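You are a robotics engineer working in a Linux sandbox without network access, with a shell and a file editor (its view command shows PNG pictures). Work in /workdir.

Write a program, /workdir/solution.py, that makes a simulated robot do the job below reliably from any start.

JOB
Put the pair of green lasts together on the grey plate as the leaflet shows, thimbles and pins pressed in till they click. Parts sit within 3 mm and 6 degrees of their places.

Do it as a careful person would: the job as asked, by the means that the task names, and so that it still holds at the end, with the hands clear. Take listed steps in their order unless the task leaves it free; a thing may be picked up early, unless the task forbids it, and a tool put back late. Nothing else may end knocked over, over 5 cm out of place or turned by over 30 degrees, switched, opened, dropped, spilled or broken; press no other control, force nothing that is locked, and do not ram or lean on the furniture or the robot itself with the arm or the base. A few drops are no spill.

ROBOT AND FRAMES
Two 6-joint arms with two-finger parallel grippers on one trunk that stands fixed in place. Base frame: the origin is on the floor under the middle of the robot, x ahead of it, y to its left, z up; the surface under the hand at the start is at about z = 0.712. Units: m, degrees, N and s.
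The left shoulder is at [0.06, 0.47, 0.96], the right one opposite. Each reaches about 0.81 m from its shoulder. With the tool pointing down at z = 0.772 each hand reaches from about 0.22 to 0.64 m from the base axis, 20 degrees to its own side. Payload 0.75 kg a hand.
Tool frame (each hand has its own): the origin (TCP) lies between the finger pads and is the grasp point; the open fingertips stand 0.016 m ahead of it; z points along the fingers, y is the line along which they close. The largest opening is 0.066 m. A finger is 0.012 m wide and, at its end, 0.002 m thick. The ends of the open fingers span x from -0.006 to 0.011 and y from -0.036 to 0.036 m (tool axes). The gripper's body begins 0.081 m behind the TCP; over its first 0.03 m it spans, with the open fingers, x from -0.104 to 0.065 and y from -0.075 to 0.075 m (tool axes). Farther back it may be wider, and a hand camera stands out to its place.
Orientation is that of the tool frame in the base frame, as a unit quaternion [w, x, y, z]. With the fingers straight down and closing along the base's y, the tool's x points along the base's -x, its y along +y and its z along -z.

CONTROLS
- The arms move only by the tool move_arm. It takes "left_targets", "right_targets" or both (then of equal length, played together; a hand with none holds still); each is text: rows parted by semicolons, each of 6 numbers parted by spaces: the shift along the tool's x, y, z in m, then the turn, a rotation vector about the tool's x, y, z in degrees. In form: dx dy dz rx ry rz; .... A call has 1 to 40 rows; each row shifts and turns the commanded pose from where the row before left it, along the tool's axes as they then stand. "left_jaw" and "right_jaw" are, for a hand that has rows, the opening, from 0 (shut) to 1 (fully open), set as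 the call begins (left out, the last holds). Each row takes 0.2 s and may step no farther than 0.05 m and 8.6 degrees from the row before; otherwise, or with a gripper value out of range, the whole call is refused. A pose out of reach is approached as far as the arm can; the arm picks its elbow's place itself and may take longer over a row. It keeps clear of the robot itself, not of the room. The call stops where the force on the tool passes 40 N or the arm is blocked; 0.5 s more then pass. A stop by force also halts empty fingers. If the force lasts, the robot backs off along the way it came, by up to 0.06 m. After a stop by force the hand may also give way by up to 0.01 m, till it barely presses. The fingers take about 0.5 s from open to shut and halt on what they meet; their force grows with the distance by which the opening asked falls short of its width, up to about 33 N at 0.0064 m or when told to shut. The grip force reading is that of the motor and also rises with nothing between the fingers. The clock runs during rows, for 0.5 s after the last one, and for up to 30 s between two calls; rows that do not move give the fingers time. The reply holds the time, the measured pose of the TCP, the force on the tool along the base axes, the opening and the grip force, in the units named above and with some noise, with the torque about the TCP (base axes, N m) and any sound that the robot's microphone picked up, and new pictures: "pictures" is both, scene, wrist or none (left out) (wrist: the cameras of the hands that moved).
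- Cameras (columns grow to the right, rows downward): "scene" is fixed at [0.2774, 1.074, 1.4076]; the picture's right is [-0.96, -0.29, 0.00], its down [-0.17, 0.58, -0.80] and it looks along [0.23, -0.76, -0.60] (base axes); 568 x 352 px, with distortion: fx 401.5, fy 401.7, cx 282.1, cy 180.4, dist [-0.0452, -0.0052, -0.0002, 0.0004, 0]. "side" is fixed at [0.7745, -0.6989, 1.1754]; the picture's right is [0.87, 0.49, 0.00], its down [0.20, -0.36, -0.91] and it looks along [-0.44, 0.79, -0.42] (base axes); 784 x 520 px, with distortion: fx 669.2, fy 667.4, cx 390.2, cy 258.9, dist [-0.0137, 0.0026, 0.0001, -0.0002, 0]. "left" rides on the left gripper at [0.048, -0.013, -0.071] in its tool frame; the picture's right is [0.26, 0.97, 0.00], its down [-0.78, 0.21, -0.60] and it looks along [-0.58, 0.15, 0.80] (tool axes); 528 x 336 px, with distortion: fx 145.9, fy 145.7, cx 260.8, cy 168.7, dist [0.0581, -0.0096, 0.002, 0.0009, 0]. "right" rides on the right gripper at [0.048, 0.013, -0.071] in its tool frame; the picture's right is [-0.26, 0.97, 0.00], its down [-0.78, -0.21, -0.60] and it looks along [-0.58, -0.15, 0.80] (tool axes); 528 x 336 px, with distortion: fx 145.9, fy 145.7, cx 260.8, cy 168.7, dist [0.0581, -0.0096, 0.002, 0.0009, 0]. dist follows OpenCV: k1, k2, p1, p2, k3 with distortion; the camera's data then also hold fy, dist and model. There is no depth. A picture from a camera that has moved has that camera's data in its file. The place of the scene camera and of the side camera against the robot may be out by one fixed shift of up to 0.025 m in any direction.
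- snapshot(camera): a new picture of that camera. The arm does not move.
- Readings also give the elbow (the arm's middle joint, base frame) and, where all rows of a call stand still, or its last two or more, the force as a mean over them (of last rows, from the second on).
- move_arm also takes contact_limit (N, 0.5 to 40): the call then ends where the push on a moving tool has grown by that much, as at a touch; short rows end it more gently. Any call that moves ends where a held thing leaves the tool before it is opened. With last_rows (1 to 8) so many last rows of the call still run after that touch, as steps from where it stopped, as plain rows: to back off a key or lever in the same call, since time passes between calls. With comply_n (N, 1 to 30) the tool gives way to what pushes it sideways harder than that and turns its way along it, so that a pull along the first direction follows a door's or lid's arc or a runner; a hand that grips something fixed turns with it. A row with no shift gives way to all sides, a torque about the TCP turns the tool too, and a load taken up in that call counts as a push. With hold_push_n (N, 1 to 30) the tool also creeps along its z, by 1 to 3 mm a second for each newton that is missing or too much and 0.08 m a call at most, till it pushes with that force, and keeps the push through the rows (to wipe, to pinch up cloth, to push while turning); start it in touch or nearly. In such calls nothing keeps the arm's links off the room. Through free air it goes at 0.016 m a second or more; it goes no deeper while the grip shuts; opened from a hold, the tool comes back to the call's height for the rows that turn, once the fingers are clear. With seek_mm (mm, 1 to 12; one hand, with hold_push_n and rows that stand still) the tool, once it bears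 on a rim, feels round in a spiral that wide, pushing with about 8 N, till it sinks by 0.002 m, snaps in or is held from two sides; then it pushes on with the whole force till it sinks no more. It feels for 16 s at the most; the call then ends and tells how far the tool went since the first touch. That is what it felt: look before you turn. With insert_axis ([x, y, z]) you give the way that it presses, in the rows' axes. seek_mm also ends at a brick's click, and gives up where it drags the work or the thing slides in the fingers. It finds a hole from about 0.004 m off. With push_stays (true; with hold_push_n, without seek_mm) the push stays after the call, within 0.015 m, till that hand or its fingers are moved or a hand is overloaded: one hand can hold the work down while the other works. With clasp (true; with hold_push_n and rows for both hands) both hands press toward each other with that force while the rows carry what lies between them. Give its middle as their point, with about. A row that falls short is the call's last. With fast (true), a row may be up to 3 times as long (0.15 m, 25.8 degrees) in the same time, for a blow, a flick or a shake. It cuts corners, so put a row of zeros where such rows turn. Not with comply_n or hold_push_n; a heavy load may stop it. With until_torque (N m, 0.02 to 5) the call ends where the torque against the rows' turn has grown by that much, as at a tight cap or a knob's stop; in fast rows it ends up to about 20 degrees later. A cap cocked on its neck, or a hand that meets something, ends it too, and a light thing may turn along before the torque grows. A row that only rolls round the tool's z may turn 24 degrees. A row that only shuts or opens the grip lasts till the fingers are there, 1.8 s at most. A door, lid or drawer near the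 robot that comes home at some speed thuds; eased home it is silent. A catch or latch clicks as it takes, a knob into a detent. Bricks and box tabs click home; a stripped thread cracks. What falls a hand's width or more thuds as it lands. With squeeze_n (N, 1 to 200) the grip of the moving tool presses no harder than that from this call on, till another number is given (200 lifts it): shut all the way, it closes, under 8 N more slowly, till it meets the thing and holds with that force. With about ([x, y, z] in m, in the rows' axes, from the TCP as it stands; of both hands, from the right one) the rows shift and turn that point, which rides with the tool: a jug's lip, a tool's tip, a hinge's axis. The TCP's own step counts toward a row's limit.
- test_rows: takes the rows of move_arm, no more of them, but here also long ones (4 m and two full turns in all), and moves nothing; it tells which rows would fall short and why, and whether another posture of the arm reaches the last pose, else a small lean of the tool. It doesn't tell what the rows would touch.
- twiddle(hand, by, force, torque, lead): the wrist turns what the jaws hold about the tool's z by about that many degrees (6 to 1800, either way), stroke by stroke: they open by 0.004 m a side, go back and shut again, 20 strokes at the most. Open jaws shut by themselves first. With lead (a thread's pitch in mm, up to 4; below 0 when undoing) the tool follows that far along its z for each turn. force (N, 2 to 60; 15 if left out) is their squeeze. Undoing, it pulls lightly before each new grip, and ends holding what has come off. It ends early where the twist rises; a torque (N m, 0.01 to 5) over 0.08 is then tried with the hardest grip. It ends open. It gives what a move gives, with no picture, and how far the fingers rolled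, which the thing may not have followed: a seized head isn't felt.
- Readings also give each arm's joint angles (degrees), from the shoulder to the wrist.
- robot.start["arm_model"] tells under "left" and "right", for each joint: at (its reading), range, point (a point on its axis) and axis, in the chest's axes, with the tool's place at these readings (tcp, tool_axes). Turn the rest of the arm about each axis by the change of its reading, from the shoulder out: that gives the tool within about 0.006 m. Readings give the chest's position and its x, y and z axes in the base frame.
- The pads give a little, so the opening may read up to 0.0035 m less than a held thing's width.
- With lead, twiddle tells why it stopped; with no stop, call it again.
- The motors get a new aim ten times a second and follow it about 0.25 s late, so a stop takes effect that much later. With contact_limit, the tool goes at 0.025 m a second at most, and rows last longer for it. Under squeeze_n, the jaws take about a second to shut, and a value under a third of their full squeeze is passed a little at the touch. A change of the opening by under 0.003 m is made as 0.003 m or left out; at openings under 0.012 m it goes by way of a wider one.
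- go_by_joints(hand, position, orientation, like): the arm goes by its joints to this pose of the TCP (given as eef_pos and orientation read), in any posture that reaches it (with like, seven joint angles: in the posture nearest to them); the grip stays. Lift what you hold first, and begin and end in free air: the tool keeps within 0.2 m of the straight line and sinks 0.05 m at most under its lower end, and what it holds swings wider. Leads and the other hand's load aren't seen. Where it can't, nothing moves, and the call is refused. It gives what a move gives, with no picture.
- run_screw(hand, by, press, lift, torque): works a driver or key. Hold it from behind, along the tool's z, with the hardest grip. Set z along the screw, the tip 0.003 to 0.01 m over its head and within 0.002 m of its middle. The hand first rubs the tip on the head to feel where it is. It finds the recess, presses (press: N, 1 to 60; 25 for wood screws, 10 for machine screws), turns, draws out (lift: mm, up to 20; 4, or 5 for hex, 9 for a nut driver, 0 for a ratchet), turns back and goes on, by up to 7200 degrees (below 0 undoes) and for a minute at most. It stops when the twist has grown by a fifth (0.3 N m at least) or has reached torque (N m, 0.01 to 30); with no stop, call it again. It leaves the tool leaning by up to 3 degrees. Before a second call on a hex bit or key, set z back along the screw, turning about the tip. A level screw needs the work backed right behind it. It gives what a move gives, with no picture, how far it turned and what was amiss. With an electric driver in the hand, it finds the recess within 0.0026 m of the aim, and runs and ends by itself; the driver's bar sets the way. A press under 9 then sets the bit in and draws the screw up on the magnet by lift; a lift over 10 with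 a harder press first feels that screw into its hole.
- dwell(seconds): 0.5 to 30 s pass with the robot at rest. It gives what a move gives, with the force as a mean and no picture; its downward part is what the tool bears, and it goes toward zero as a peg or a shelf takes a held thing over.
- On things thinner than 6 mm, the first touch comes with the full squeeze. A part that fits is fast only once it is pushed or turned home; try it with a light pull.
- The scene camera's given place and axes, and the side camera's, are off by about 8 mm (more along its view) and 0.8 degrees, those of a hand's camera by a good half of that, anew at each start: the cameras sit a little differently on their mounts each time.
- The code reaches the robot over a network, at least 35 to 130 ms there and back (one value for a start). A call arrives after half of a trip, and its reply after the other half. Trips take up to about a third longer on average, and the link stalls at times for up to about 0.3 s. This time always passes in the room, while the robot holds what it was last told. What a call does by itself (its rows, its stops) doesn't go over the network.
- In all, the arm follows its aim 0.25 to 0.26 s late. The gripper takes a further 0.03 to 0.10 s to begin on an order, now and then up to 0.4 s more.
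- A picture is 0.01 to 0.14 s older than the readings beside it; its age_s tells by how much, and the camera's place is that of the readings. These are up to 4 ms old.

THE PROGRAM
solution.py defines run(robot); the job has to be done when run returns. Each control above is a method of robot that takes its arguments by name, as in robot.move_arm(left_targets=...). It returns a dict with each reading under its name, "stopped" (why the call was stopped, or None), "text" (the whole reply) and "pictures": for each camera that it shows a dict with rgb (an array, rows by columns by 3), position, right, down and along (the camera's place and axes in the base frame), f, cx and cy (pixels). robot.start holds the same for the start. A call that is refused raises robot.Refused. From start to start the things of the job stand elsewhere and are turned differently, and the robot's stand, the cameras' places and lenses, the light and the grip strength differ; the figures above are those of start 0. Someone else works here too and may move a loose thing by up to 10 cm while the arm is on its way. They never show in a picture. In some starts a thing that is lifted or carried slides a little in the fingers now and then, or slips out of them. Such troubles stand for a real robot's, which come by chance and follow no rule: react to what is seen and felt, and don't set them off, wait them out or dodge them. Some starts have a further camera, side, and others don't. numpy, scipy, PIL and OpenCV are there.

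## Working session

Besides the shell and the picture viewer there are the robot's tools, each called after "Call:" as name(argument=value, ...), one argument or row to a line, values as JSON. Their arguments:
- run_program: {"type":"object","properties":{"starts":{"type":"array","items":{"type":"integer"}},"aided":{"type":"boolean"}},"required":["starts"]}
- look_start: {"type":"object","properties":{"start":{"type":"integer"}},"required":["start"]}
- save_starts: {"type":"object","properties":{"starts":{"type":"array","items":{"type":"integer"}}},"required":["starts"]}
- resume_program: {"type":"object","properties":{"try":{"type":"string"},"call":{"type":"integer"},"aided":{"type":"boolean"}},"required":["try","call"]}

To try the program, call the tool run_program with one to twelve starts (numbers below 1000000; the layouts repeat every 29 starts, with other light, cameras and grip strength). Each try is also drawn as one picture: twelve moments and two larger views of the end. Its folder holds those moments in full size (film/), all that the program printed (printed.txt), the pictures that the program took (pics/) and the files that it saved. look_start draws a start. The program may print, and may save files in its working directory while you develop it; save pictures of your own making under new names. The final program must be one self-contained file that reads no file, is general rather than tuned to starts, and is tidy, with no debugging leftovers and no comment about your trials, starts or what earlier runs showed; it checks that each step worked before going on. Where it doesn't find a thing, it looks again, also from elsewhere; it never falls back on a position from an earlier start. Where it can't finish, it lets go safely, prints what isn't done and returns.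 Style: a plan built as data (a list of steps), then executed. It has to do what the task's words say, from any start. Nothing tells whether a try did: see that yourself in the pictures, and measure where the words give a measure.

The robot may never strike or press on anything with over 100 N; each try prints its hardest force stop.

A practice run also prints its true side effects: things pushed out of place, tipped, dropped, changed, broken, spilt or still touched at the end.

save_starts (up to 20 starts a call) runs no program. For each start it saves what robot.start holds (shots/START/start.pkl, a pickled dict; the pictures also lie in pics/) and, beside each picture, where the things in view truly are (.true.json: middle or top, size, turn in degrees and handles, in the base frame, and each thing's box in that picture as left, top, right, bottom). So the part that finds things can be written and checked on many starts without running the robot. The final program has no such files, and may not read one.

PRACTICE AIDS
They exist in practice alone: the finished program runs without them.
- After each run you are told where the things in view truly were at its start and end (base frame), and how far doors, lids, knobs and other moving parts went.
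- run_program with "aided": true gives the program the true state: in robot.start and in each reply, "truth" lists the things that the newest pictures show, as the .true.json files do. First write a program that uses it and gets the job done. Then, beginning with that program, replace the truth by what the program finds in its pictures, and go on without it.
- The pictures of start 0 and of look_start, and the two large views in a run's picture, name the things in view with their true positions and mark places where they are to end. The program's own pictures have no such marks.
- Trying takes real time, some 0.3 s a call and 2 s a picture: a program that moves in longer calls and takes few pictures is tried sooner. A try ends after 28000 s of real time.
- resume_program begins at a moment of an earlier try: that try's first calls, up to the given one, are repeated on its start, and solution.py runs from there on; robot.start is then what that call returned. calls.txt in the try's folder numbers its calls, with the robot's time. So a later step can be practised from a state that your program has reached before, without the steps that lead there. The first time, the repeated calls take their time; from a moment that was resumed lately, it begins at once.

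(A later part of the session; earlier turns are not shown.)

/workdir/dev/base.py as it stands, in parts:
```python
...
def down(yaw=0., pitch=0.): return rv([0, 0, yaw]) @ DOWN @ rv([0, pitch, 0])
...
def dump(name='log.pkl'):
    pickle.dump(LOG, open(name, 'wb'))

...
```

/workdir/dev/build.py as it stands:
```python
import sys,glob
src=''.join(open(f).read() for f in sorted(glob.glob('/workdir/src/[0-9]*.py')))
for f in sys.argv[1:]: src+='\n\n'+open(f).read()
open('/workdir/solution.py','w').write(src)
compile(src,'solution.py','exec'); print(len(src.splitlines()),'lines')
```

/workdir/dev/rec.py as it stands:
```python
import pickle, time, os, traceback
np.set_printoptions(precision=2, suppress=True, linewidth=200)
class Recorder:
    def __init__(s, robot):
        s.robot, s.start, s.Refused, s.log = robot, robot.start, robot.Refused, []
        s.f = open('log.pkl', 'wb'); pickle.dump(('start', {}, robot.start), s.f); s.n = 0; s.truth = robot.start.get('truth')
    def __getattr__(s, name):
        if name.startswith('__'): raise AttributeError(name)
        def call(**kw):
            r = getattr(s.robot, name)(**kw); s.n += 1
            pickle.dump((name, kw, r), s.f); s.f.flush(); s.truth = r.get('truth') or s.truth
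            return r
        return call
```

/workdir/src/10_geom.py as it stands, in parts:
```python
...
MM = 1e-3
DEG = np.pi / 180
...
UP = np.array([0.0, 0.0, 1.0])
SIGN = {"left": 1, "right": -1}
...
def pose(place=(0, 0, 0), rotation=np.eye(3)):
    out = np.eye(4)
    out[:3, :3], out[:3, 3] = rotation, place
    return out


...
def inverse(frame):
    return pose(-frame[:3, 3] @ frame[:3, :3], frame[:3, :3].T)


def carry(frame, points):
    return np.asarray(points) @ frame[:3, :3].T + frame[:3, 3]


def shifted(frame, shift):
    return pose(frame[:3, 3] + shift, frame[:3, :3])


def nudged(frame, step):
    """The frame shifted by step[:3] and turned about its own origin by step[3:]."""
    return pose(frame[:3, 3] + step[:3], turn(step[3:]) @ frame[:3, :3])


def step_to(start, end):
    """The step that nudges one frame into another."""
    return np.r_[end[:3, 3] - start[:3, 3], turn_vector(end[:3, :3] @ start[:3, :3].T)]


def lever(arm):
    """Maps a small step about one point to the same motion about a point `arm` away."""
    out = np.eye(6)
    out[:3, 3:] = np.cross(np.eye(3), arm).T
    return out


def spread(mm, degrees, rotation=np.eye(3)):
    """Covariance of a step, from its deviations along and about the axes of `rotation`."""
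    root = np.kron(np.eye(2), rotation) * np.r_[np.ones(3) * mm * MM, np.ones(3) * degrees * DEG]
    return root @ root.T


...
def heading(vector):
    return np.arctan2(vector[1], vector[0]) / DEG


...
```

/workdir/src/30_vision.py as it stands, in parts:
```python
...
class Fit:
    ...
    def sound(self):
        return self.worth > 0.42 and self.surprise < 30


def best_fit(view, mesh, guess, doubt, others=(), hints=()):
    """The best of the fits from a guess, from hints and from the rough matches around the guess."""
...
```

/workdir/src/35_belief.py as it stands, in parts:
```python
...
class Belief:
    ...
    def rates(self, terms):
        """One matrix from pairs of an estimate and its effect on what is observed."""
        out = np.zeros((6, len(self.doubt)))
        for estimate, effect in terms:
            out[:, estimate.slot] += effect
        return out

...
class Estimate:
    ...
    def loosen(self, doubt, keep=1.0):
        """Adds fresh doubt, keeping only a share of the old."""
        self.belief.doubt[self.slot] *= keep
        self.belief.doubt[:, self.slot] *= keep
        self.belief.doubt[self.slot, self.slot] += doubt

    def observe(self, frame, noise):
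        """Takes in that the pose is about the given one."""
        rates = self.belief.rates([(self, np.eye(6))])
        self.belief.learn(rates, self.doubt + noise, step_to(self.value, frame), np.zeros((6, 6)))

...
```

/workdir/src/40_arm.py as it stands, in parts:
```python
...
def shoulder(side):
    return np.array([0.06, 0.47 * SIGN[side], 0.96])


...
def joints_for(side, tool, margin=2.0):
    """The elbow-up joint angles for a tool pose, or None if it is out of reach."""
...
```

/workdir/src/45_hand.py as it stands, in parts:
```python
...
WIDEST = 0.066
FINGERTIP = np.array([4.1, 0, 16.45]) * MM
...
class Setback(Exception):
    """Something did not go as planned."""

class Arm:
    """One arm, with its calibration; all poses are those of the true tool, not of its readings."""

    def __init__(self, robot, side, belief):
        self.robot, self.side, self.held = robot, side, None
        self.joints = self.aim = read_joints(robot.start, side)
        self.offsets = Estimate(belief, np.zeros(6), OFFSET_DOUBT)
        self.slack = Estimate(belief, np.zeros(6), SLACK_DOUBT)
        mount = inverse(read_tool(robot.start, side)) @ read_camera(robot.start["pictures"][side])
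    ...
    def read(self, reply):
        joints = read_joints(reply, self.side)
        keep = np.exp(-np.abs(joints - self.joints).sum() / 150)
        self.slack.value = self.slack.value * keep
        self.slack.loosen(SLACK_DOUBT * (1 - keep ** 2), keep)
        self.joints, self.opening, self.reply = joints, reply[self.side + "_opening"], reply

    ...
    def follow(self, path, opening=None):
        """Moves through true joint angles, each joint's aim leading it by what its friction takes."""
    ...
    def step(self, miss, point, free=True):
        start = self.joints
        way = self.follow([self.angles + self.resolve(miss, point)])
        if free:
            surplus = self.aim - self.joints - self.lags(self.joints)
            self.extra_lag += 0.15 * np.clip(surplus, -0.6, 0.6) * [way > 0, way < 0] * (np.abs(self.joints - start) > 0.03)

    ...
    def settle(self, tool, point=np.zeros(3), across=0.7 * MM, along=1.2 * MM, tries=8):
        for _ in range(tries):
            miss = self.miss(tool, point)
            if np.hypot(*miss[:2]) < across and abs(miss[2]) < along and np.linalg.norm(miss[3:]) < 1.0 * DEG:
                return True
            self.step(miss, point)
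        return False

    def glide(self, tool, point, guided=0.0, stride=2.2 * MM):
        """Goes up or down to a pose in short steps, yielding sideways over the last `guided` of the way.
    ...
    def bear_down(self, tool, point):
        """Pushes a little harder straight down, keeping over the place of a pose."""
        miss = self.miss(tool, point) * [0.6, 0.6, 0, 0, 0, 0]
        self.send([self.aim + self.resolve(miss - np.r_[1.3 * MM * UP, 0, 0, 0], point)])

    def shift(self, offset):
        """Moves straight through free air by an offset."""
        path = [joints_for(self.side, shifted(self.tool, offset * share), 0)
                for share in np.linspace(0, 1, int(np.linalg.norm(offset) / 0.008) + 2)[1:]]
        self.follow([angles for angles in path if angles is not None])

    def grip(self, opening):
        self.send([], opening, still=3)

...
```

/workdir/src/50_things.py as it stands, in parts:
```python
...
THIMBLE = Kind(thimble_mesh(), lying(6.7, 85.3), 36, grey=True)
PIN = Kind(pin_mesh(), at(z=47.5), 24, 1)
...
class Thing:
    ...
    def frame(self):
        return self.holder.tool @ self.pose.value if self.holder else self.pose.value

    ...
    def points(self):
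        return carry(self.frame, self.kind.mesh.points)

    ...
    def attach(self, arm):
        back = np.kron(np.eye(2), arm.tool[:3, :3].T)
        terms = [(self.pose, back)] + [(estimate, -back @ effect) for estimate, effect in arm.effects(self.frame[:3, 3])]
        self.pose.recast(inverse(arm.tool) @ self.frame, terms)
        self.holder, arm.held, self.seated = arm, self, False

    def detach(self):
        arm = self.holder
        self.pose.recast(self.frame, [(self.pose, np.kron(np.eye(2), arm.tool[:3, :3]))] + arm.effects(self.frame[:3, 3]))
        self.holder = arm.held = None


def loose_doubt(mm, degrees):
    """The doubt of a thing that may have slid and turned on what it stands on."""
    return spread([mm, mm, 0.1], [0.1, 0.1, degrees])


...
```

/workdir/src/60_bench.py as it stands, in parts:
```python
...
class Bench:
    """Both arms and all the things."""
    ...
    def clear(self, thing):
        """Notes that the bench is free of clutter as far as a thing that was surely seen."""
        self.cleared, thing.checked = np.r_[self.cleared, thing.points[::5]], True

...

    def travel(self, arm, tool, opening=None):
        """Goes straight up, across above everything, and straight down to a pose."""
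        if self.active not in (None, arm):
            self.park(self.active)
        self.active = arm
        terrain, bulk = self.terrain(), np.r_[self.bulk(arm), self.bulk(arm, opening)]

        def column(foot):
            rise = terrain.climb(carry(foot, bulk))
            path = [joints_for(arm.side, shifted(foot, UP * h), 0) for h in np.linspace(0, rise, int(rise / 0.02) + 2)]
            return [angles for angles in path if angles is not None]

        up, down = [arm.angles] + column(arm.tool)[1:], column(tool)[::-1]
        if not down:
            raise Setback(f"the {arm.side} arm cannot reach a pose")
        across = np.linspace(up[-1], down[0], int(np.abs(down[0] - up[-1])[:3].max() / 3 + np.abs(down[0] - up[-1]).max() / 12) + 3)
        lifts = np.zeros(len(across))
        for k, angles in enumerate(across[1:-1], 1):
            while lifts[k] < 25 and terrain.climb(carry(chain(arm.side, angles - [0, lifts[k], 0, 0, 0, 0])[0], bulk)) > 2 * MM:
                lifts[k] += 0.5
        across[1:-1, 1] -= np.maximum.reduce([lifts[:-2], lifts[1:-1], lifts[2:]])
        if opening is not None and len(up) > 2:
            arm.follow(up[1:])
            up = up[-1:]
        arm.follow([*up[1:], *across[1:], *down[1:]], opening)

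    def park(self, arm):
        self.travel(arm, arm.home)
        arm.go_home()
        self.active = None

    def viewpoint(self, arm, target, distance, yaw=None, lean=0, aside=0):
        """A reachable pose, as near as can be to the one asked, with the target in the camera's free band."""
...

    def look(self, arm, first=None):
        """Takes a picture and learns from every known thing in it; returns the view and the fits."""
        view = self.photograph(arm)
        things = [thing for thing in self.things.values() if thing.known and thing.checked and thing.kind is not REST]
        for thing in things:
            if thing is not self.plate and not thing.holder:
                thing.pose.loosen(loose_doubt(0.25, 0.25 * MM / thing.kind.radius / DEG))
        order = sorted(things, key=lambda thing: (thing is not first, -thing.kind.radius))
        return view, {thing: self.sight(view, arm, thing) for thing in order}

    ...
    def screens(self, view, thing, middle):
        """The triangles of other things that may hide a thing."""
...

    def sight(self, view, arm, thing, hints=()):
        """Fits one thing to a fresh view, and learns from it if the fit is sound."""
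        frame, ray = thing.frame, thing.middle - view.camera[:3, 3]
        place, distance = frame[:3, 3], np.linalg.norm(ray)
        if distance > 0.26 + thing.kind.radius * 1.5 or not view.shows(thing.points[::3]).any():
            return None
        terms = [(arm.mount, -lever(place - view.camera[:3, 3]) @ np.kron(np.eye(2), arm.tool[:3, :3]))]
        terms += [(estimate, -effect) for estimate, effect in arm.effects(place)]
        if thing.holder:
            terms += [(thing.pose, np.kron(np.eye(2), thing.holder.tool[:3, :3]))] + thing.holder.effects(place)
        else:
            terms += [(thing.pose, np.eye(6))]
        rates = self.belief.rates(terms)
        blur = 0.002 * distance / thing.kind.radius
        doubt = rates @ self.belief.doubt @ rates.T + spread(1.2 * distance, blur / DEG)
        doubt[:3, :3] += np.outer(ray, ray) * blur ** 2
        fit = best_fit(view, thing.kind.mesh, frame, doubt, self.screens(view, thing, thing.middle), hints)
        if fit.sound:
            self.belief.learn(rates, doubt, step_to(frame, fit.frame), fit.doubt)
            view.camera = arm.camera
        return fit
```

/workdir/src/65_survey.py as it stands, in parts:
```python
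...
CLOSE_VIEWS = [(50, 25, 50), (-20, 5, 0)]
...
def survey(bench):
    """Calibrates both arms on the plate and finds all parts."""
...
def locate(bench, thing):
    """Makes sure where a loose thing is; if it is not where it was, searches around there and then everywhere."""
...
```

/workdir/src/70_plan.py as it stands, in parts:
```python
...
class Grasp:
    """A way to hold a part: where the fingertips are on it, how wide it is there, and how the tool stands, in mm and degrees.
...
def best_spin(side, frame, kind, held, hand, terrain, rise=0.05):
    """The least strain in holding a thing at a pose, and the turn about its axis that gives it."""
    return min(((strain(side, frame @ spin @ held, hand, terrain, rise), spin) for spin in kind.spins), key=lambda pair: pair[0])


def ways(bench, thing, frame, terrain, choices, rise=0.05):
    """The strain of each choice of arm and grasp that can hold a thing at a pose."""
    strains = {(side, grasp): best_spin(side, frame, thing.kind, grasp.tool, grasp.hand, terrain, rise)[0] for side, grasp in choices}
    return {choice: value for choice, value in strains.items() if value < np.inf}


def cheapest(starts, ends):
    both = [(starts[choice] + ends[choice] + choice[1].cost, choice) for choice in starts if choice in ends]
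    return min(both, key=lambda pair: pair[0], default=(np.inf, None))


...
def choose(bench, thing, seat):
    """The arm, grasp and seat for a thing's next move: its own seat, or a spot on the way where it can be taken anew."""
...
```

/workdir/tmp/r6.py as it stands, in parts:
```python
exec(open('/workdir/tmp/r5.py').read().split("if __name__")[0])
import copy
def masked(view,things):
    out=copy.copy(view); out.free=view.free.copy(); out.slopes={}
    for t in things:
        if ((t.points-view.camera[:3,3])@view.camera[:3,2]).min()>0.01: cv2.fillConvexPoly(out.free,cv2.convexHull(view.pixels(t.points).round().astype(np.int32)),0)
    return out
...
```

```bash
cd /workdir && python3 - <<'E'
import re
def sub(f,a,b,n=1):
    s=open(f).read(); assert s.count(a)>=1,(f,a); open(f,'w').write(s.replace(a,b) if n==0 else s.replace(a,b,n))
sub('src/45_hand.py','''    def shift(self, offset):
        """Moves straight through free air by an offset."""
        path = [joints_for(self.side, shifted(self.tool, offset * share), 0)
                for share in np.linspace(0, 1, int(np.linalg.norm(offset) / 0.008) + 2)[1:]]
        self.follow([angles for angles in path if angles is not None])
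''','''    def go_straight(self, tool):
        """Moves to a pose along a straight line through free air, as far as the arm reaches."""
        miss = self.miss(tool)
        path = [joints_for(self.side, nudged(self.tool, miss * share), 0)
                for share in np.linspace(0, 1, int(np.linalg.norm(miss[:3]) / 0.008) + 2)[1:]]
        if path[0] is not None:
            self.follow([angles for angles in path if angles is not None])

    def approach(self, tool, point):
        """Lines up above a pose and goes down to it."""
        self.settle(shifted(tool, -UP * self.miss(tool, point)[2]), point, 1.5 * MM, 3 * MM, 3)
        self.go_straight(tool)

    def rise(self, height):
        self.go_straight(shifted(self.tool, UP * height))
''')
sub('src/45_hand.py','''class Arm:''','''def require(condition, complaint):
    if not condition:
        raise Setback(complaint)


class Arm:''')
sub('src/60_bench.py','''    def travel(self, arm, tool, opening=None):
        """Goes straight up, across above everything, and straight down to a pose."""''','''    def travel(self, arm, tool, opening=None, descend=True):
        """Goes straight up, across above everything, and straight down to a pose."""''')
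sub('src/60_bench.py','''*down[1:]], opening)''','''*down[1:] * descend], opening)''')
sub('src/60_bench.py','''    def look(self, arm, first=None):
        """Takes a picture and learns from every known thing in it; returns the view and the fits."""''','''    def look(self, arm, first=None, leeway=None):
        """Takes a picture and learns from every known thing in it; returns the view and the fits."""''')
sub('src/60_bench.py','''{thing: self.sight(view, arm, thing) for thing in order}''','''{thing: self.sight(view, arm, thing, leeway=leeway if thing is first else None) for thing in order}''')
sub('src/60_bench.py','''    def sight(self, view, arm, thing, hints=()):
        """Fits one thing to a fresh view, and learns from it if the fit is sound."""''','''    def sight(self, view, arm, thing, hints=(), leeway=None):
        """Fits one thing to a fresh view, and learns from it if the fit is sound.

        The further doubt `leeway` is granted to the thing only if it then fits clearly better.
        """''')
sub('src/60_bench.py','''        fit = best_fit(view, thing.kind.mesh, frame, doubt, self.screens(view, thing, thing.middle), hints)
        if fit.sound:''','''        screens = self.screens(view, thing, thing.middle)
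        fit = best_fit(view, thing.kind.mesh, frame, doubt, screens, hints)
        if leeway is not None:
            axes = rates[:, thing.pose.slot]
            moved = best_fit(view, thing.kind.mesh, frame, doubt + axes @ leeway @ axes.T, screens)
            if moved.sound and moved.worth > fit.worth + 0.04:
                thing.pose.loosen(leeway)
                return self.sight(view, arm, thing, [moved.frame])
        if fit.sound:''')
E
cat > src/80_work.py <<'E'


# ---------------------------------------------------------------- picking, placing and pressing

def sees(bench, arm, thing, leeway=None):
    fit = bench.look(arm, thing, leeway)[1].get(thing)
    return fit is not None and fit.sound


def about_pads(thing, grasp, mm, degrees):
    """The doubt of a held thing that may slide and turn about the place where the fingers touch it."""
    carried = lever(thing.pose.value[:3, 3] - grasp.pad)
    return carried @ spread(mm, degrees) @ carried.T


def holds(arm, grasp):
    return -6 * MM < arm.opening - grasp.width < 4 * MM and arm.opening > 1.5 * MM


def watch(bench, arm, grasp):
    """Makes sure that the held thing is still in the fingers, and learns how it may have slid."""
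    thing = arm.held
    thing.pose.loosen(about_pads(thing, grasp, 0.1, 0.15))
    found = sees(bench, arm, thing, about_pads(thing, grasp, [3, 0.4, 3], [grasp.play + 1, 8, grasp.play + 1]))
    require(holds(arm, grasp), f"the {thing.name} has left the fingers")
    return found


def pick(bench, arm, thing, grasp):
    """Takes a thing in a grasp and lifts it clear."""
    spin = best_spin(arm.side, thing.frame, thing.kind, grasp.tool, grasp.hand, bench.terrain(without=thing))[1]

    def goal(height):
        return shifted(thing.frame @ spin @ grasp.tool, UP * height)

    bench.travel(arm, goal(0.02), grasp.opening, descend=False)
    for height in (0.03, 5 * MM):
        require(sees(bench, arm, thing, loose_doubt(3, 6)), f"the {thing.name} is not where it was")
        arm.approach(goal(height), grasp.pad)
    sees(bench, arm, thing)
    arm.settle(goal(0), grasp.pad, 0.9 * MM, 0.8 * MM)
    note("at grasp", arm, thing, arm.miss(goal(0), grasp.pad))
    arm.grip(grasp.width + 3 * MM)
    arm.grip(0)
    note("gripped", arm, thing)
    require(holds(arm, grasp), f"the fingers have missed the {thing.name}")
    thing.pose.loosen(spread([1.5, 1.5, 0.3], [1, 1, 4]))
    thing.attach(arm)
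    thing.pose.observe(inverse(spin @ grasp.tool), about_pads(thing, grasp, [20, 0.4, 20], [grasp.play, 30, grasp.play]))
    watch(bench, arm, grasp)
    note("in hand", arm, thing, step_to(inverse(spin @ grasp.tool), thing.pose.value))
    if thing.kind is PIN:
        arm.glide(shifted(arm.tool, UP * 0.022), grasp.pad, stride=3.5 * MM)
    arm.rise(0.02)
    watch(bench, arm, grasp)
    note("lifted", arm, thing, step_to(inverse(spin @ grasp.tool), thing.pose.value))


def place(bench, arm, grasp, seat):
    """Brings the held thing into a seat and lets it go."""
    thing = arm.held
    spin = best_spin(arm.side, shifted(seat.frame(bench), UP * seat.release), thing.kind, inverse(thing.pose.value),
                     grasp.hand, bench.terrain(), seat.entry - seat.release + 0.02)[1]

    def goal(height, aside=0.0):
        return shifted(seat.frame(bench) @ pose(seat.aside * aside) @ spin @ inverse(thing.pose.value), UP * height)

    def tip():
        return carry(thing.pose.value, seat.tip)

    bench.travel(arm, goal(seat.entry + 0.012, 1), descend=False)
    watch(bench, arm, grasp)
    arm.approach(goal(seat.entry + 0.012, 1), tip())
    watch(bench, arm, grasp)
    arm.approach(goal(seat.entry + 4 * MM, 0.7), tip())
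    for _ in range(4):
        watch(bench, arm, grasp)
        note("hover", arm, thing, arm.miss(goal(seat.entry + 2.5 * MM), tip()))
        if arm.settle(goal(seat.entry + 2.5 * MM), tip(), tries=1):
            break
        arm.settle(goal(seat.entry + 2.5 * MM), tip())
    short = arm.glide(goal(seat.release - 0.5 * MM), tip(), max(seat.entry - seat.release - 2 * MM, 0))
    note(f"down, short {short / MM:.1f}", arm, thing, arm.miss(goal(seat.release), tip()))
    watch(bench, arm, grasp)
    note("seen down", arm, thing, arm.miss(goal(seat.release), tip()))
    let_go(arm, grasp)
    note("let go", arm, thing)
    arm.rise(0.03)


def let_go(arm, grasp):
    arm.held.detach()
    arm.grip(grasp.width + 8 * MM)


def verify(bench, arm, thing, seat):
    """Measures how far a thing that was let go is from its seat."""
    fall = seat.error(bench, thing)[2]
    thing.pose.loosen(spread([1, 1, 1 + abs(fall) / MM / 2], 2))
    thing.pose.value = shifted(thing.frame, UP * fall * 0.7)
    found = sees(bench, arm, thing)
    for way in CLOSE_VIEWS:
        tool = bench.viewpoint(arm, thing.middle, 0.1 + thing.kind.radius, heading(thing.middle - shoulder(arm.side)) + way[0], *way[1:])
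        bench.travel(arm, tool, WIDEST)
        found += sees(bench, arm, thing)
    note(f"verified {found}", arm, thing, seat.error(bench, thing))
    return seat.error(bench, thing)


def press(bench, name):
    """Pushes a thimble or a pin home with the fingertips."""
    thing, seat = bench.things[name], SEATS[name]
    opening = 7 * MM * (thing.kind is THIMBLE)
    top = thing.kind.mesh.points[:, 2].max()
    presses = [Grasp((0, 0, top / MM), 0, 0, pitch, cost=abs(pitch) / 10, spare=opening / MM) for pitch in (0, 10, -10, 20, -20, 30, -30)]
    terrain = bench.terrain(without=thing)
    ends = ways(bench, thing, seat.frame(bench), terrain, list(itertools.product(SIGN, presses)), 0.04)
    side, grasp = cheapest(ends, ends)[1]
    arm = bench.arms[side]
    spin = best_spin(side, seat.frame(bench), thing.kind, grasp.tool, grasp.hand, terrain, 0.04)[1]

    def goal(height):
        return shifted(seat.frame(bench) @ spin @ grasp.tool, UP * height)

    proud = -seat.error(bench, thing)[2]
    bench.travel(arm, goal(proud + 0.015), opening)
    sees(bench, arm, thing)
    arm.approach(goal(proud + 4 * MM), FINGERTIP)
    sees(bench, arm, thing)
    arm.settle(goal(proud + 3 * MM), FINGERTIP)
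    short = arm.glide(goal(0), FINGERTIP)
    note(f"touch {short / MM:.1f}", arm, thing, arm.miss(goal(0), FINGERTIP))
    for _ in range(10):
        arm.bear_down(goal(0), FINGERTIP)
        note("bear", arm, thing, arm.miss(goal(0), FINGERTIP))
        if "click" in arm.reply["text"]:
            break
    arm.rise(0.025)
    verify(bench, arm, thing, seat)


def fit(bench, name):
    """Brings a part to its seat, by way of other spots if the hands cannot do it in one move."""
    thing, seat = bench.things[name], SEATS[name]
    for _ in range(4):
        locate(bench, thing)
        arm, grasp, target = choose(bench, thing, seat)
        note(f"== {name} cost {thing.cost:.1f} {'seat' if target is seat else 'relay'}", arm, thing)
        pick(bench, arm, thing, grasp)
        place(bench, arm, grasp, target)
        if target is seat:
            error = verify(bench, arm, thing, seat)
            if thing.kind not in (THIMBLE, PIN):
                thing.pose.observe(nudged(thing.frame, error * [0, 0, 1, 1, 1, 0]), spread([50, 50, 0.1], [0.1, 0.1, 50]))
            return
E
cat > dev/note.py <<'E'
TRUE = {'heel plate': 'heel plate', 'body': 'last body', 'thimble': 'steel thimble', 'block': 'instep block', 'pin': 'brass pin', 'tie': 'pair tie', 'plate': 'pairing plate', 'rack': 'pin rack'}
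def truth_of(robot, thing):
    key = next(v for k, v in TRUE.items() if thing.name.endswith(k))
    T = [t for t in (robot.truth or []) if t['name'].endswith(key) and 'centre' in t]
    return min(T, key=lambda t: np.linalg.norm(t['centre'] - thing.middle)) if T else None
def note(what, arm, thing, step=None):
    r = arm.reply; s = f"{arm.robot.n:4d} {what:14s} {arm.side[0]} op {arm.opening/MM:.1f} F {np.round(r[arm.side+'_ft_force']).astype(int)}"
    if step is not None: s += ' d ' + ' '.join(f'{v:.1f}' for v in step[:3]/MM) + ' | ' + ' '.join(f'{v:.1f}' for v in step[3:]/DEG)
    t = truth_of(arm.robot, thing)
    if t: s += f"  T {np.round(np.array(t['centre'])/MM).astype(int)} y{t['yaw']:.0f} t{t['tilt']} est {np.round(thing.middle/MM,1)}"
    for w in ('click', 'thud', 'crack'):
        if w in r['text']: s += ' ' + w.upper()
    print(s, flush=True)
def save(bench, name):
    arms = bench.arms.values(); robot = next(iter(arms)).robot
    for a in arms: a.robot = None; a.reply = {k: v for k, v in a.reply.items() if k != 'pictures'}
    kinds = {n: t.kind for n, t in bench.things.items()}
    for t in bench.things.values(): t.kind = None
    class P(pickle.Pickler):
        def reducer_override(s, o):
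            return NotImplemented
    def plain(o, memo):
        return o
    state = dict(n=robot.n, doubt=bench.belief.doubt, values=[e.value for e in bench.belief.estimates], cleared=bench.cleared, active=bench.active and bench.active.side,
                 arms={a.side: dict(joints=a.joints, aim=a.aim, extra_lag=a.extra_lag, tints=a.tints, opening=a.opening, reply=a.reply) for a in arms},
                 things={n: dict(slot=t.pose.slot.start // 6, known=t.known, checked=t.checked, seated=t.seated) for n, t in bench.things.items()})
    pickle.dump(state, open(f'state_{name}.pkl', 'wb'))
    for a in arms: a.robot = robot
    for n, t in bench.things.items(): t.kind = kinds[n]
    print('saved', name, robot.n)
E
cat > dev/m1.py <<'E'
def run(robot):
    robot = Recorder(robot); b = Bench(robot)
    try:
        survey(b); save(b, 'survey')
        print([n for n, t in b.things.items() if not t.known])
        for n in ('heel plate', 'body', 'thimble', 'block', 'pin'):
            for h in SIGN:
                fit(b, f'{h} {n}')
                if n in ('thimble', 'pin'): press(b, f'{h} {n}')
            save(b, n.split()[0])
        fit(b, 'tie')
        b.park(b.active)
    except Exception:
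        traceback.print_exc(file=__import__('sys').stdout)
E
python3 dev/build.py dev/rec.py dev/note.py dev/m1.py
```

```text
1663 lines
```

Call:
run_program(
  starts=[3],
  aided=true,
)

```text
start 3: the program ran to its end; ended at 3 s after 2 calls; force stops 0; side effects: none; picture: runs/014_start3/film.png
truly, at the start (base frame, m): heel plate middle [0.532, 0.302, 0.718], turned 38.0 degrees; left last body middle [0.432, 0.222, 0.744], turned -8.0 degrees; left instep block middle [0.367, 0.307, 0.727], turned -5.0 degrees; heel plate middle [0.483, -0.145, 0.718], turned 170.0 degrees; right last body middle [0.46, -0.068, 0.744], turned 1.0 degrees; right instep block middle [0.383, -0.161, 0.727], turned 1.0 degrees; pair tie middle [0.449, 0.364, 0.734], turned -1.0 degrees; steel thimble middle [0.42, -0.358, 0.719], turned 112.0 degrees; brass pin middle [0.457, -0.267, 0.745], turned -90.0 degrees; steel thimble middle [0.337, -0.236, 0.719], turned -152.0 degrees; brass pin middle [0.501, -0.267, 0.745], turned -90.0 degrees; tie rest middle [0.449, 0.364, 0.723], turned -1.0 degrees; heel strap middle [0.356, 0.454, 0.765], turned to 0.0 degrees (shut 0.0, open 150.0); right shoe last middle [0.407, 0.453, 0.748], turned -2.0 degrees; right lasted sandal middle [0.407, 0.451, 0.747], turned -2.0 degrees; pairing plate middle [0.454, 0.07, 0.727], turned -90.0 degrees
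truly, at the end (base frame, m): heel plate middle [0.532, 0.302, 0.718], turned 38.0 degrees; left last body middle [0.432, 0.222, 0.744], turned -8.0 degrees; left instep block middle [0.367, 0.307, 0.727], turned -5.0 degrees; heel plate middle [0.483, -0.145, 0.718], turned 170.0 degrees; right last body middle [0.46, -0.068, 0.744], turned 1.0 degrees; right instep block middle [0.383, -0.161, 0.727], turned 1.0 degrees; pair tie middle [0.449, 0.364, 0.734], turned -1.0 degrees; steel thimble middle [0.42, -0.358, 0.719], turned 112.0 degrees; brass pin middle [0.457, -0.267, 0.745], turned -90.0 degrees; steel thimble middle [0.337, -0.236, 0.719], turned -152.0 degrees; brass pin middle [0.501, -0.267, 0.745], turned -90.0 degrees; heel strap middle [0.356, 0.454, 0.765], turned to 0.0 degrees (shut 0.0, open 150.0); right shoe last middle [0.407, 0.453, 0.748], turned -2.0 degrees; heel strap middle [0.356, 0.535, 0.765], turned to 0.0 degrees (shut 0.0, open 150.0); right lasted sandal middle [0.407, 0.451, 0.747], turned -2.0 degrees; tie rest middle [0.449, 0.364, 0.723], turned -1.0 degrees
truly, parts that move: heel strap turns from 0 (shut) to 150 (open) degrees: 0 at the start, 0 to 0 on the way, 0 at the end; heel strap turns from 0 (shut) to 150 (open) degrees: 0 at the start, 0 to 0 on the way, 0 at the end; heel strap turns from 0 (shut) to 150 (open) degrees: 0 at the start, 0 to 0 on the way, 0 at the end
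Traceback (most recent call last):
  File "solution.py", line 1653, in run
    survey(b); save(b, 'survey')
    ~~~~~~^^^
  File "solution.py", line 1254, in survey
    find_plate(bench, arm)
    ~~~~~~~~~~^^^^^^^^^^^^
  File "solution.py", line 1156, in find_plate
    bench.travel(arm, bench.viewpoint(arm, np.array([x, y, TABLE]), 0.33, yaw=0), WIDEST)
                      ~~~~~~~~~~~~~~~^^^^^^^^^^^^^^^^^^^^^^^^^^^^^^^^^^^^^^^^^^^
  File "solution.py", line 1054, in viewpoint
    for further, more, spin in itertools.product((0, 0.025, 0.05, 0.08), (0, 8, 16, 24, 32, 40, 50, -10, -20),
                               ^^^^^^^^^
NameError: name 'itertools' is not defined. Did you forget to import 'itertools'?
```

```bash
cd /workdir && python3 - <<'E'
s=open('src/00_head.py').read()
s=s.replace('"""\n','"""\nimport copy\nimport itertools\n\n') if 'import copy' not in s else s
open('src/00_head.py','w').write(s); print(s)
E
python3 dev/build.py dev/rec.py dev/note.py dev/m1.py; head -14 solution.py; python3 -m pyflakes solution.py 2>&1 | head
```

```text
"""Assembles a pair of two-part shoe lasts on their pairing plate.

The hand cameras find every part by its outline. One filter keeps the poses of all parts and the
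calibration of both arms, so that each part is brought to its seat as seen in the same picture.
The job itself is the list PLAN at the end.
"""
import copy
import itertools


1666 lines
"""Assembles a pair of two-part shoe lasts on their pairing plate.

The hand cameras find every part by its outline. One filter keeps the poses of all parts and the
calibration of both arms, so that each part is brought to its seat as seen in the same picture.
The job itself is the list PLAN at the end.
"""
import copy
import itertools

import cv2
import numpy as np

MM = 1e-3
DEG = np.pi / 180
python3.13: No module named pyflakes
```

Call:
run_program(
  starts=[3],
  aided=true,
)

```text
start 3: the program ran to its end; ended at 495 s after 202 calls; force stops 0; side effects: block body left is still touched; picture: runs/015_start3/film.png
truly, at the start (base frame, m): heel plate middle [0.532, 0.302, 0.718], turned 38.0 degrees; left last body middle [0.432, 0.222, 0.744], turned -8.0 degrees; left instep block middle [0.367, 0.307, 0.727], turned -5.0 degrees; heel plate middle [0.483, -0.145, 0.718], turned 170.0 degrees; right last body middle [0.46, -0.068, 0.744], turned 1.0 degrees; right instep block middle [0.383, -0.161, 0.727], turned 1.0 degrees; pair tie middle [0.449, 0.364, 0.734], turned -1.0 degrees; steel thimble middle [0.42, -0.358, 0.719], turned 112.0 degrees; brass pin middle [0.457, -0.267, 0.745], turned -90.0 degrees; steel thimble middle [0.337, -0.236, 0.719], turned -152.0 degrees; brass pin middle [0.501, -0.267, 0.745], turned -90.0 degrees; tie rest middle [0.449, 0.364, 0.723], turned -1.0 degrees; heel strap middle [0.356, 0.454, 0.765], turned to 0.0 degrees (shut 0.0, open 150.0); right shoe last middle [0.407, 0.453, 0.748], turned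 -2.0 degrees; right lasted sandal middle [0.407, 0.451, 0.747], turned -2.0 degrees; pairing plate middle [0.454, 0.07, 0.727], turned -90.0 degrees
truly, at the end (base frame, m): heel plate middle [0.403, 0.113, 0.729], turned -4.0 degrees; left last body middle [0.508, 0.238, 0.744], turned -6.0 degrees; left instep block middle [0.367, 0.307, 0.727], turned -5.0 degrees; heel plate middle [0.404, 0.026, 0.728], turned 1.0 degrees; right last body middle [0.46, -0.068, 0.744], turned 1.0 degrees; right instep block middle [0.383, -0.161, 0.727], turned 1.0 degrees; pair tie middle [0.449, 0.364, 0.734], turned -1.0 degrees; steel thimble middle [0.42, -0.358, 0.719], turned 112.0 degrees; brass pin middle [0.457, -0.267, 0.745], turned -90.0 degrees; steel thimble middle [0.337, -0.236, 0.719], turned -152.0 degrees; brass pin middle [0.501, -0.267, 0.745], turned -90.0 degrees; tie rest middle [0.449, 0.364, 0.723], turned -1.0 degrees; right shoe last middle [0.686, 0.231, 0.749], turned 3.0 degrees; pairing plate middle [0.454, 0.07, 0.727], turned -90.0 degrees; left shoe last middle [0.69, 0.139, 0.749], turned -3.0 degrees; right lasted sandal middle [0.407, 0.451, 0.747], turned -2.0 degrees
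truly, parts that move: heel strap turns from 0 (shut) to 150 (open) degrees: 0 at the start, 0 to 0 on the way, 0 at the end; heel strap turns from 0 (shut) to 150 (open) degrees: 0 at the start, 0 to 0 on the way, 0 at the end; heel strap turns from 0 (shut) to 150 (open) degrees: 0 at the start, 0 to 0 on the way, 0 at the end
         l op 33.4 F [-1  1  2]  T [403 113 729] y-4 t3 est [408.3 113.4 730. ]
 107 verified True  l op 66.0 F [ 0 -1  2] d -0.2 0.3 -0.1 | 2.2 -1.6 3.4  T [403 113 729] y-4 t3 est [408.3 113.1 728.9]
 114 == right heel plate cost 1.4 seat r op 66.0 F [0 0 3]  T [ 483 -145  718] y170 t0 est [ 486.7 -144.9  718.5]
 126 at grasp       r op 39.0 F [-1  0  2] d -0.5 -0.6 0.0 | -0.1 0.2 -0.0  T [ 483 -145  718] y170 t0 est [ 487.2 -145.4  718.4]
 128 gripped        r op 23.4 F [-6 -4  3]  T [ 483 -144  719] y170 t0 est [ 487.2 -145.4  718.4]
 129 in hand        r op 23.4 F [-6 -4  3] d -1.6 0.0 -1.2 | 0.3 0.4 -0.4  T [ 483 -144  719] y170 t0 est [ 487.5 -145.   718.2]
 131 lifted         r op 23.4 F [10  7 -4] d -1.7 0.1 -0.9 | 0.4 1.0 -0.5  T [ 484 -144  741] y170 t0 est [ 488.2 -144.1  740.7]
 139 hover          r op 23.4 F [0 0 2] d 2.0 0.9 -1.5 | 0.0 -0.3 -0.3  T [402  25 735] y0 t1 est [405.3  25.7 734.7]
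 149 hover          r op 23.4 F [-4 -7  1] d 0.3 1.2 2.0 | -0.0 -0.1 -0.1  T [403  24 732] y0 t1 est [407.   25.3 731.2]
 153 hover          r op 23.4 F [ -7 -14   1] d -0.0 0.2 -0.2 | 0.2 -0.1 -0.1  T [403  25 734] y0 t1 est [407.3  26.4 733.4]
 157 down, short 1.5 r op 23.4 F [1 3 5] d -0.3 -0.4 -1.0 | -0.1 0.0 0.1  T [404  26 730] y0 t0 est [407.6  27.  729.7]
 158 seen down      r op 23.4 F [1 1 6] d -0.4 -0.5 -1.1 | -0.1 0.0 0.0  T [404  26 731] y0 t0 est [407.7  27.1 729.8]
 159 let go         r op 33.3 F [-1 -2  4]  T [403  26 730] y0 t5 est [407.7  27.1 729.8]
 167 verified True  r op 66.0 F [1 3 2] d -0.6 -0.3 0.8 | -0.1 -0.6 -0.7  T [404  26 728] y1 t0 est [408.   26.9 727.8]
saved heel 167
 184 == left body cost 0.1 seat l op 66.0 F [-9  3 -1]  T [508 239 744] y-6 t0 est [513.6 239.5 743.6]
 200 at grasp       l op 61.0 F [-2  2  3] d -0.1 0.1 -0.5 | -0.0 0.1 0.1  T [508 239 744] y-6 t0 est [513.8 239.8 743.7]
 202 gripped        l op 52.0 F [-8  3  3]  T [508 238 744] y-6 t0 est [513.8 239.8 743.7]
Traceback (most recent call last):
  File "solution.py", line 1660, in run
    fit(b, f'{h} {n}')
    ~~~^^^^^^^^^^^^^^^
  File "solution.py", line 1597, in fit
    pick(bench, arm, thing, grasp)
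    ~~~~^^^^^^^^^^^^^^^^^^^^^^^^^^
  File "solution.py", line 1494, in pick
    require(holds(arm, grasp), f"the fingers have missed the {thing.name}")
    ~~~~~~~^^^^^^^^^^^^^^^^^^^^^^^^^^^^^^^^^^^^^^^^^^^^^^^^^^^^^^^^^^^^^^^^
  File "solution.py", line 688, in require
    raise Setback(complaint)
<run_path>.Setback: the fingers have missed the left body
```

```bash
cd /workdir && cat runs/015_start3/printed.txt | head -30; ls runs/015_start3 runs/015_start3/pics | head -30; ls runs/015_start3/pics | tail -12
```

```text
saved survey 56
[]
  63 == left heel plate cost 0.2 seat l op 66.0 F [ 2 -1  2]  T [532 302 718] y38 t0 est [538.3 301.9 718.5]
  77 at grasp       l op 39.0 F [-6  1  2] d 0.2 -0.5 0.2 | 0.0 0.1 0.1  T [532 302 718] y38 t0 est [538.7 302.1 718.4]
  79 gripped        l op 23.4 F [-5  2  2]  T [532 302 719] y39 t0 est [538.7 302.1 718.4]
  80 in hand        l op 23.4 F [-4  2  2] d 0.6 0.0 -0.3 | -2.0 4.0 -2.2  T [532 302 719] y39 t0 est [539.9 302.3 718.2]
  82 lifted         l op 23.4 F [ 9 -2 -4] d 0.5 0.1 -0.4 | -2.9 4.2 -2.5  T [533 302 740] y39 t0 est [540.2 302.4 739.1]
  89 hover          l op 23.4 F [-5  5  2] d 0.1 -0.3 -1.3 | -0.4 0.4 -0.5  T [402 113 735] y-3 t5 est [407.8 113.5 734.6]
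  93 hover          l op 23.4 F [-6  6  2] d 0.3 -0.3 0.8 | -0.2 0.2 -0.1  T [402 113 733] y-4 t5 est [407.7 113.4 732.4]
  97 down, short 0.7 l op 23.4 F [ 3 -1  7] d -0.5 -0.2 -0.2 | 0.1 -0.1 -0.1  T [403 113 730] y-4 t6 est [408.5 113.4 729. ]
  98 seen down      l op 23.4 F [ 4 -2  6] d -0.4 0.0 -1.3 | 2.1 0.6 1.9  T [403 113 730] y-4 t6 est [408.3 113.4 730. ]
  99 let go         l op 33.4 F [-1  1  2]  T [403 113 729] y-4 t3 est [408.3 113.4 730. ]
 107 verified True  l op 66.0 F [ 0 -1  2] d -0.2 0.3 -0.1 | 2.2 -1.6 3.4  T [403 113 729] y-4 t3 est [408.3 113.1 728.9]
 114 == right heel plate cost 1.4 seat r op 66.0 F [0 0 3]  T [ 483 -145  718] y170 t0 est [ 486.7 -144.9  718.5]
 126 at grasp       r op 39.0 F [-1  0  2] d -0.5 -0.6 0.0 | -0.1 0.2 -0.0  T [ 483 -145  718] y170 t0 est [ 487.2 -145.4  718.4]
 128 gripped        r op 23.4 F [-6 -4  3]  T [ 483 -144  719] y170 t0 est [ 487.2 -145.4  718.4]
 129 in hand        r op 23.4 F [-6 -4  3] d -1.6 0.0 -1.2 | 0.3 0.4 -0.4  T [ 483 -144  719] y170 t0 est [ 487.5 -145.   718.2]
 131 lifted         r op 23.4 F [10  7 -4] d -1.7 0.1 -0.9 | 0.4 1.0 -0.5  T [ 484 -144  741] y170 t0 est [ 488.2 -144.1  740.7]
 139 hover          r op 23.4 F [0 0 2] d 2.0 0.9 -1.5 | 0.0 -0.3 -0.3  T [402  25 735] y0 t1 est [405.3  25.7 734.7]
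 149 hover          r op 23.4 F [-4 -7  1] d 0.3 1.2 2.0 | -0.0 -0.1 -0.1  T [403  24 732] y0 t1 est [407.   25.3 731.2]
 153 hover          r op 23.4 F [ -7 -14   1] d -0.0 0.2 -0.2 | 0.2 -0.1 -0.1  T [403  25 734] y0 t1 est [407.3  26.4 733.4]
 157 down, short 1.5 r op 23.4 F [1 3 5] d -0.3 -0.4 -1.0 | -0.1 0.0 0.1  T [404  26 730] y0 t0 est [407.6  27.  729.7]
 158 seen down      r op 23.4 F [1 1 6] d -0.4 -0.5 -1.1 | -0.1 0.0 0.0  T [404  26 731] y0 t0 est [407.7  27.1 729.8]
 159 let go         r op 33.3 F [-1 -2  4]  T [403  26 730] y0 t5 est [407.7  27.1 729.8]
 167 verified True  r op 66.0 F [1 3 2] d -0.6 -0.3 0.8 | -0.1 -0.6 -0.7  T [404  26 728] y1 t0 est [408.   26.9 727.8]
saved heel 167
 184 == left body cost 0.1 seat l op 66.0 F [-9  3 -1]  T [508 239 744] y-6 t0 est [513.6 239.5 743.6]
 200 at grasp       l op 61.0 F [-2  2  3] d -0.1 0.1 -0.5 | -0.0 0.1 0.1  T [508 239 744] y-6 t0 est [513.8 239.8 743.7]
 202 gripped        l op 52.0 F [-8  3  3]  T [508 238 744] y-6 t0 est [513.8 239.8 743.7]
Traceback (most recent call last):
runs/015_start3:
calls.txt
film
film.png
log.pkl
pics
printed.txt
solution.py
state_heel.pkl
state_survey.pkl

runs/015_start3/pics:
000_left.json
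000_left.png
000_right.json
000_right.png
000_scene.json
000_scene.png
000_side.json
000_side.png
006_left.json
006_left.png
009_left.json
009_left.png
012_left.json
012_left.png
015_left.json
015_left.png
018_left.json
018_left.png
214_left.json
214_left.png
216_left.json
216_left.png
219_left.json
219_left.png
221_left.json
221_left.png
225_left.json
225_left.png
228_left.json
228_left.png
```

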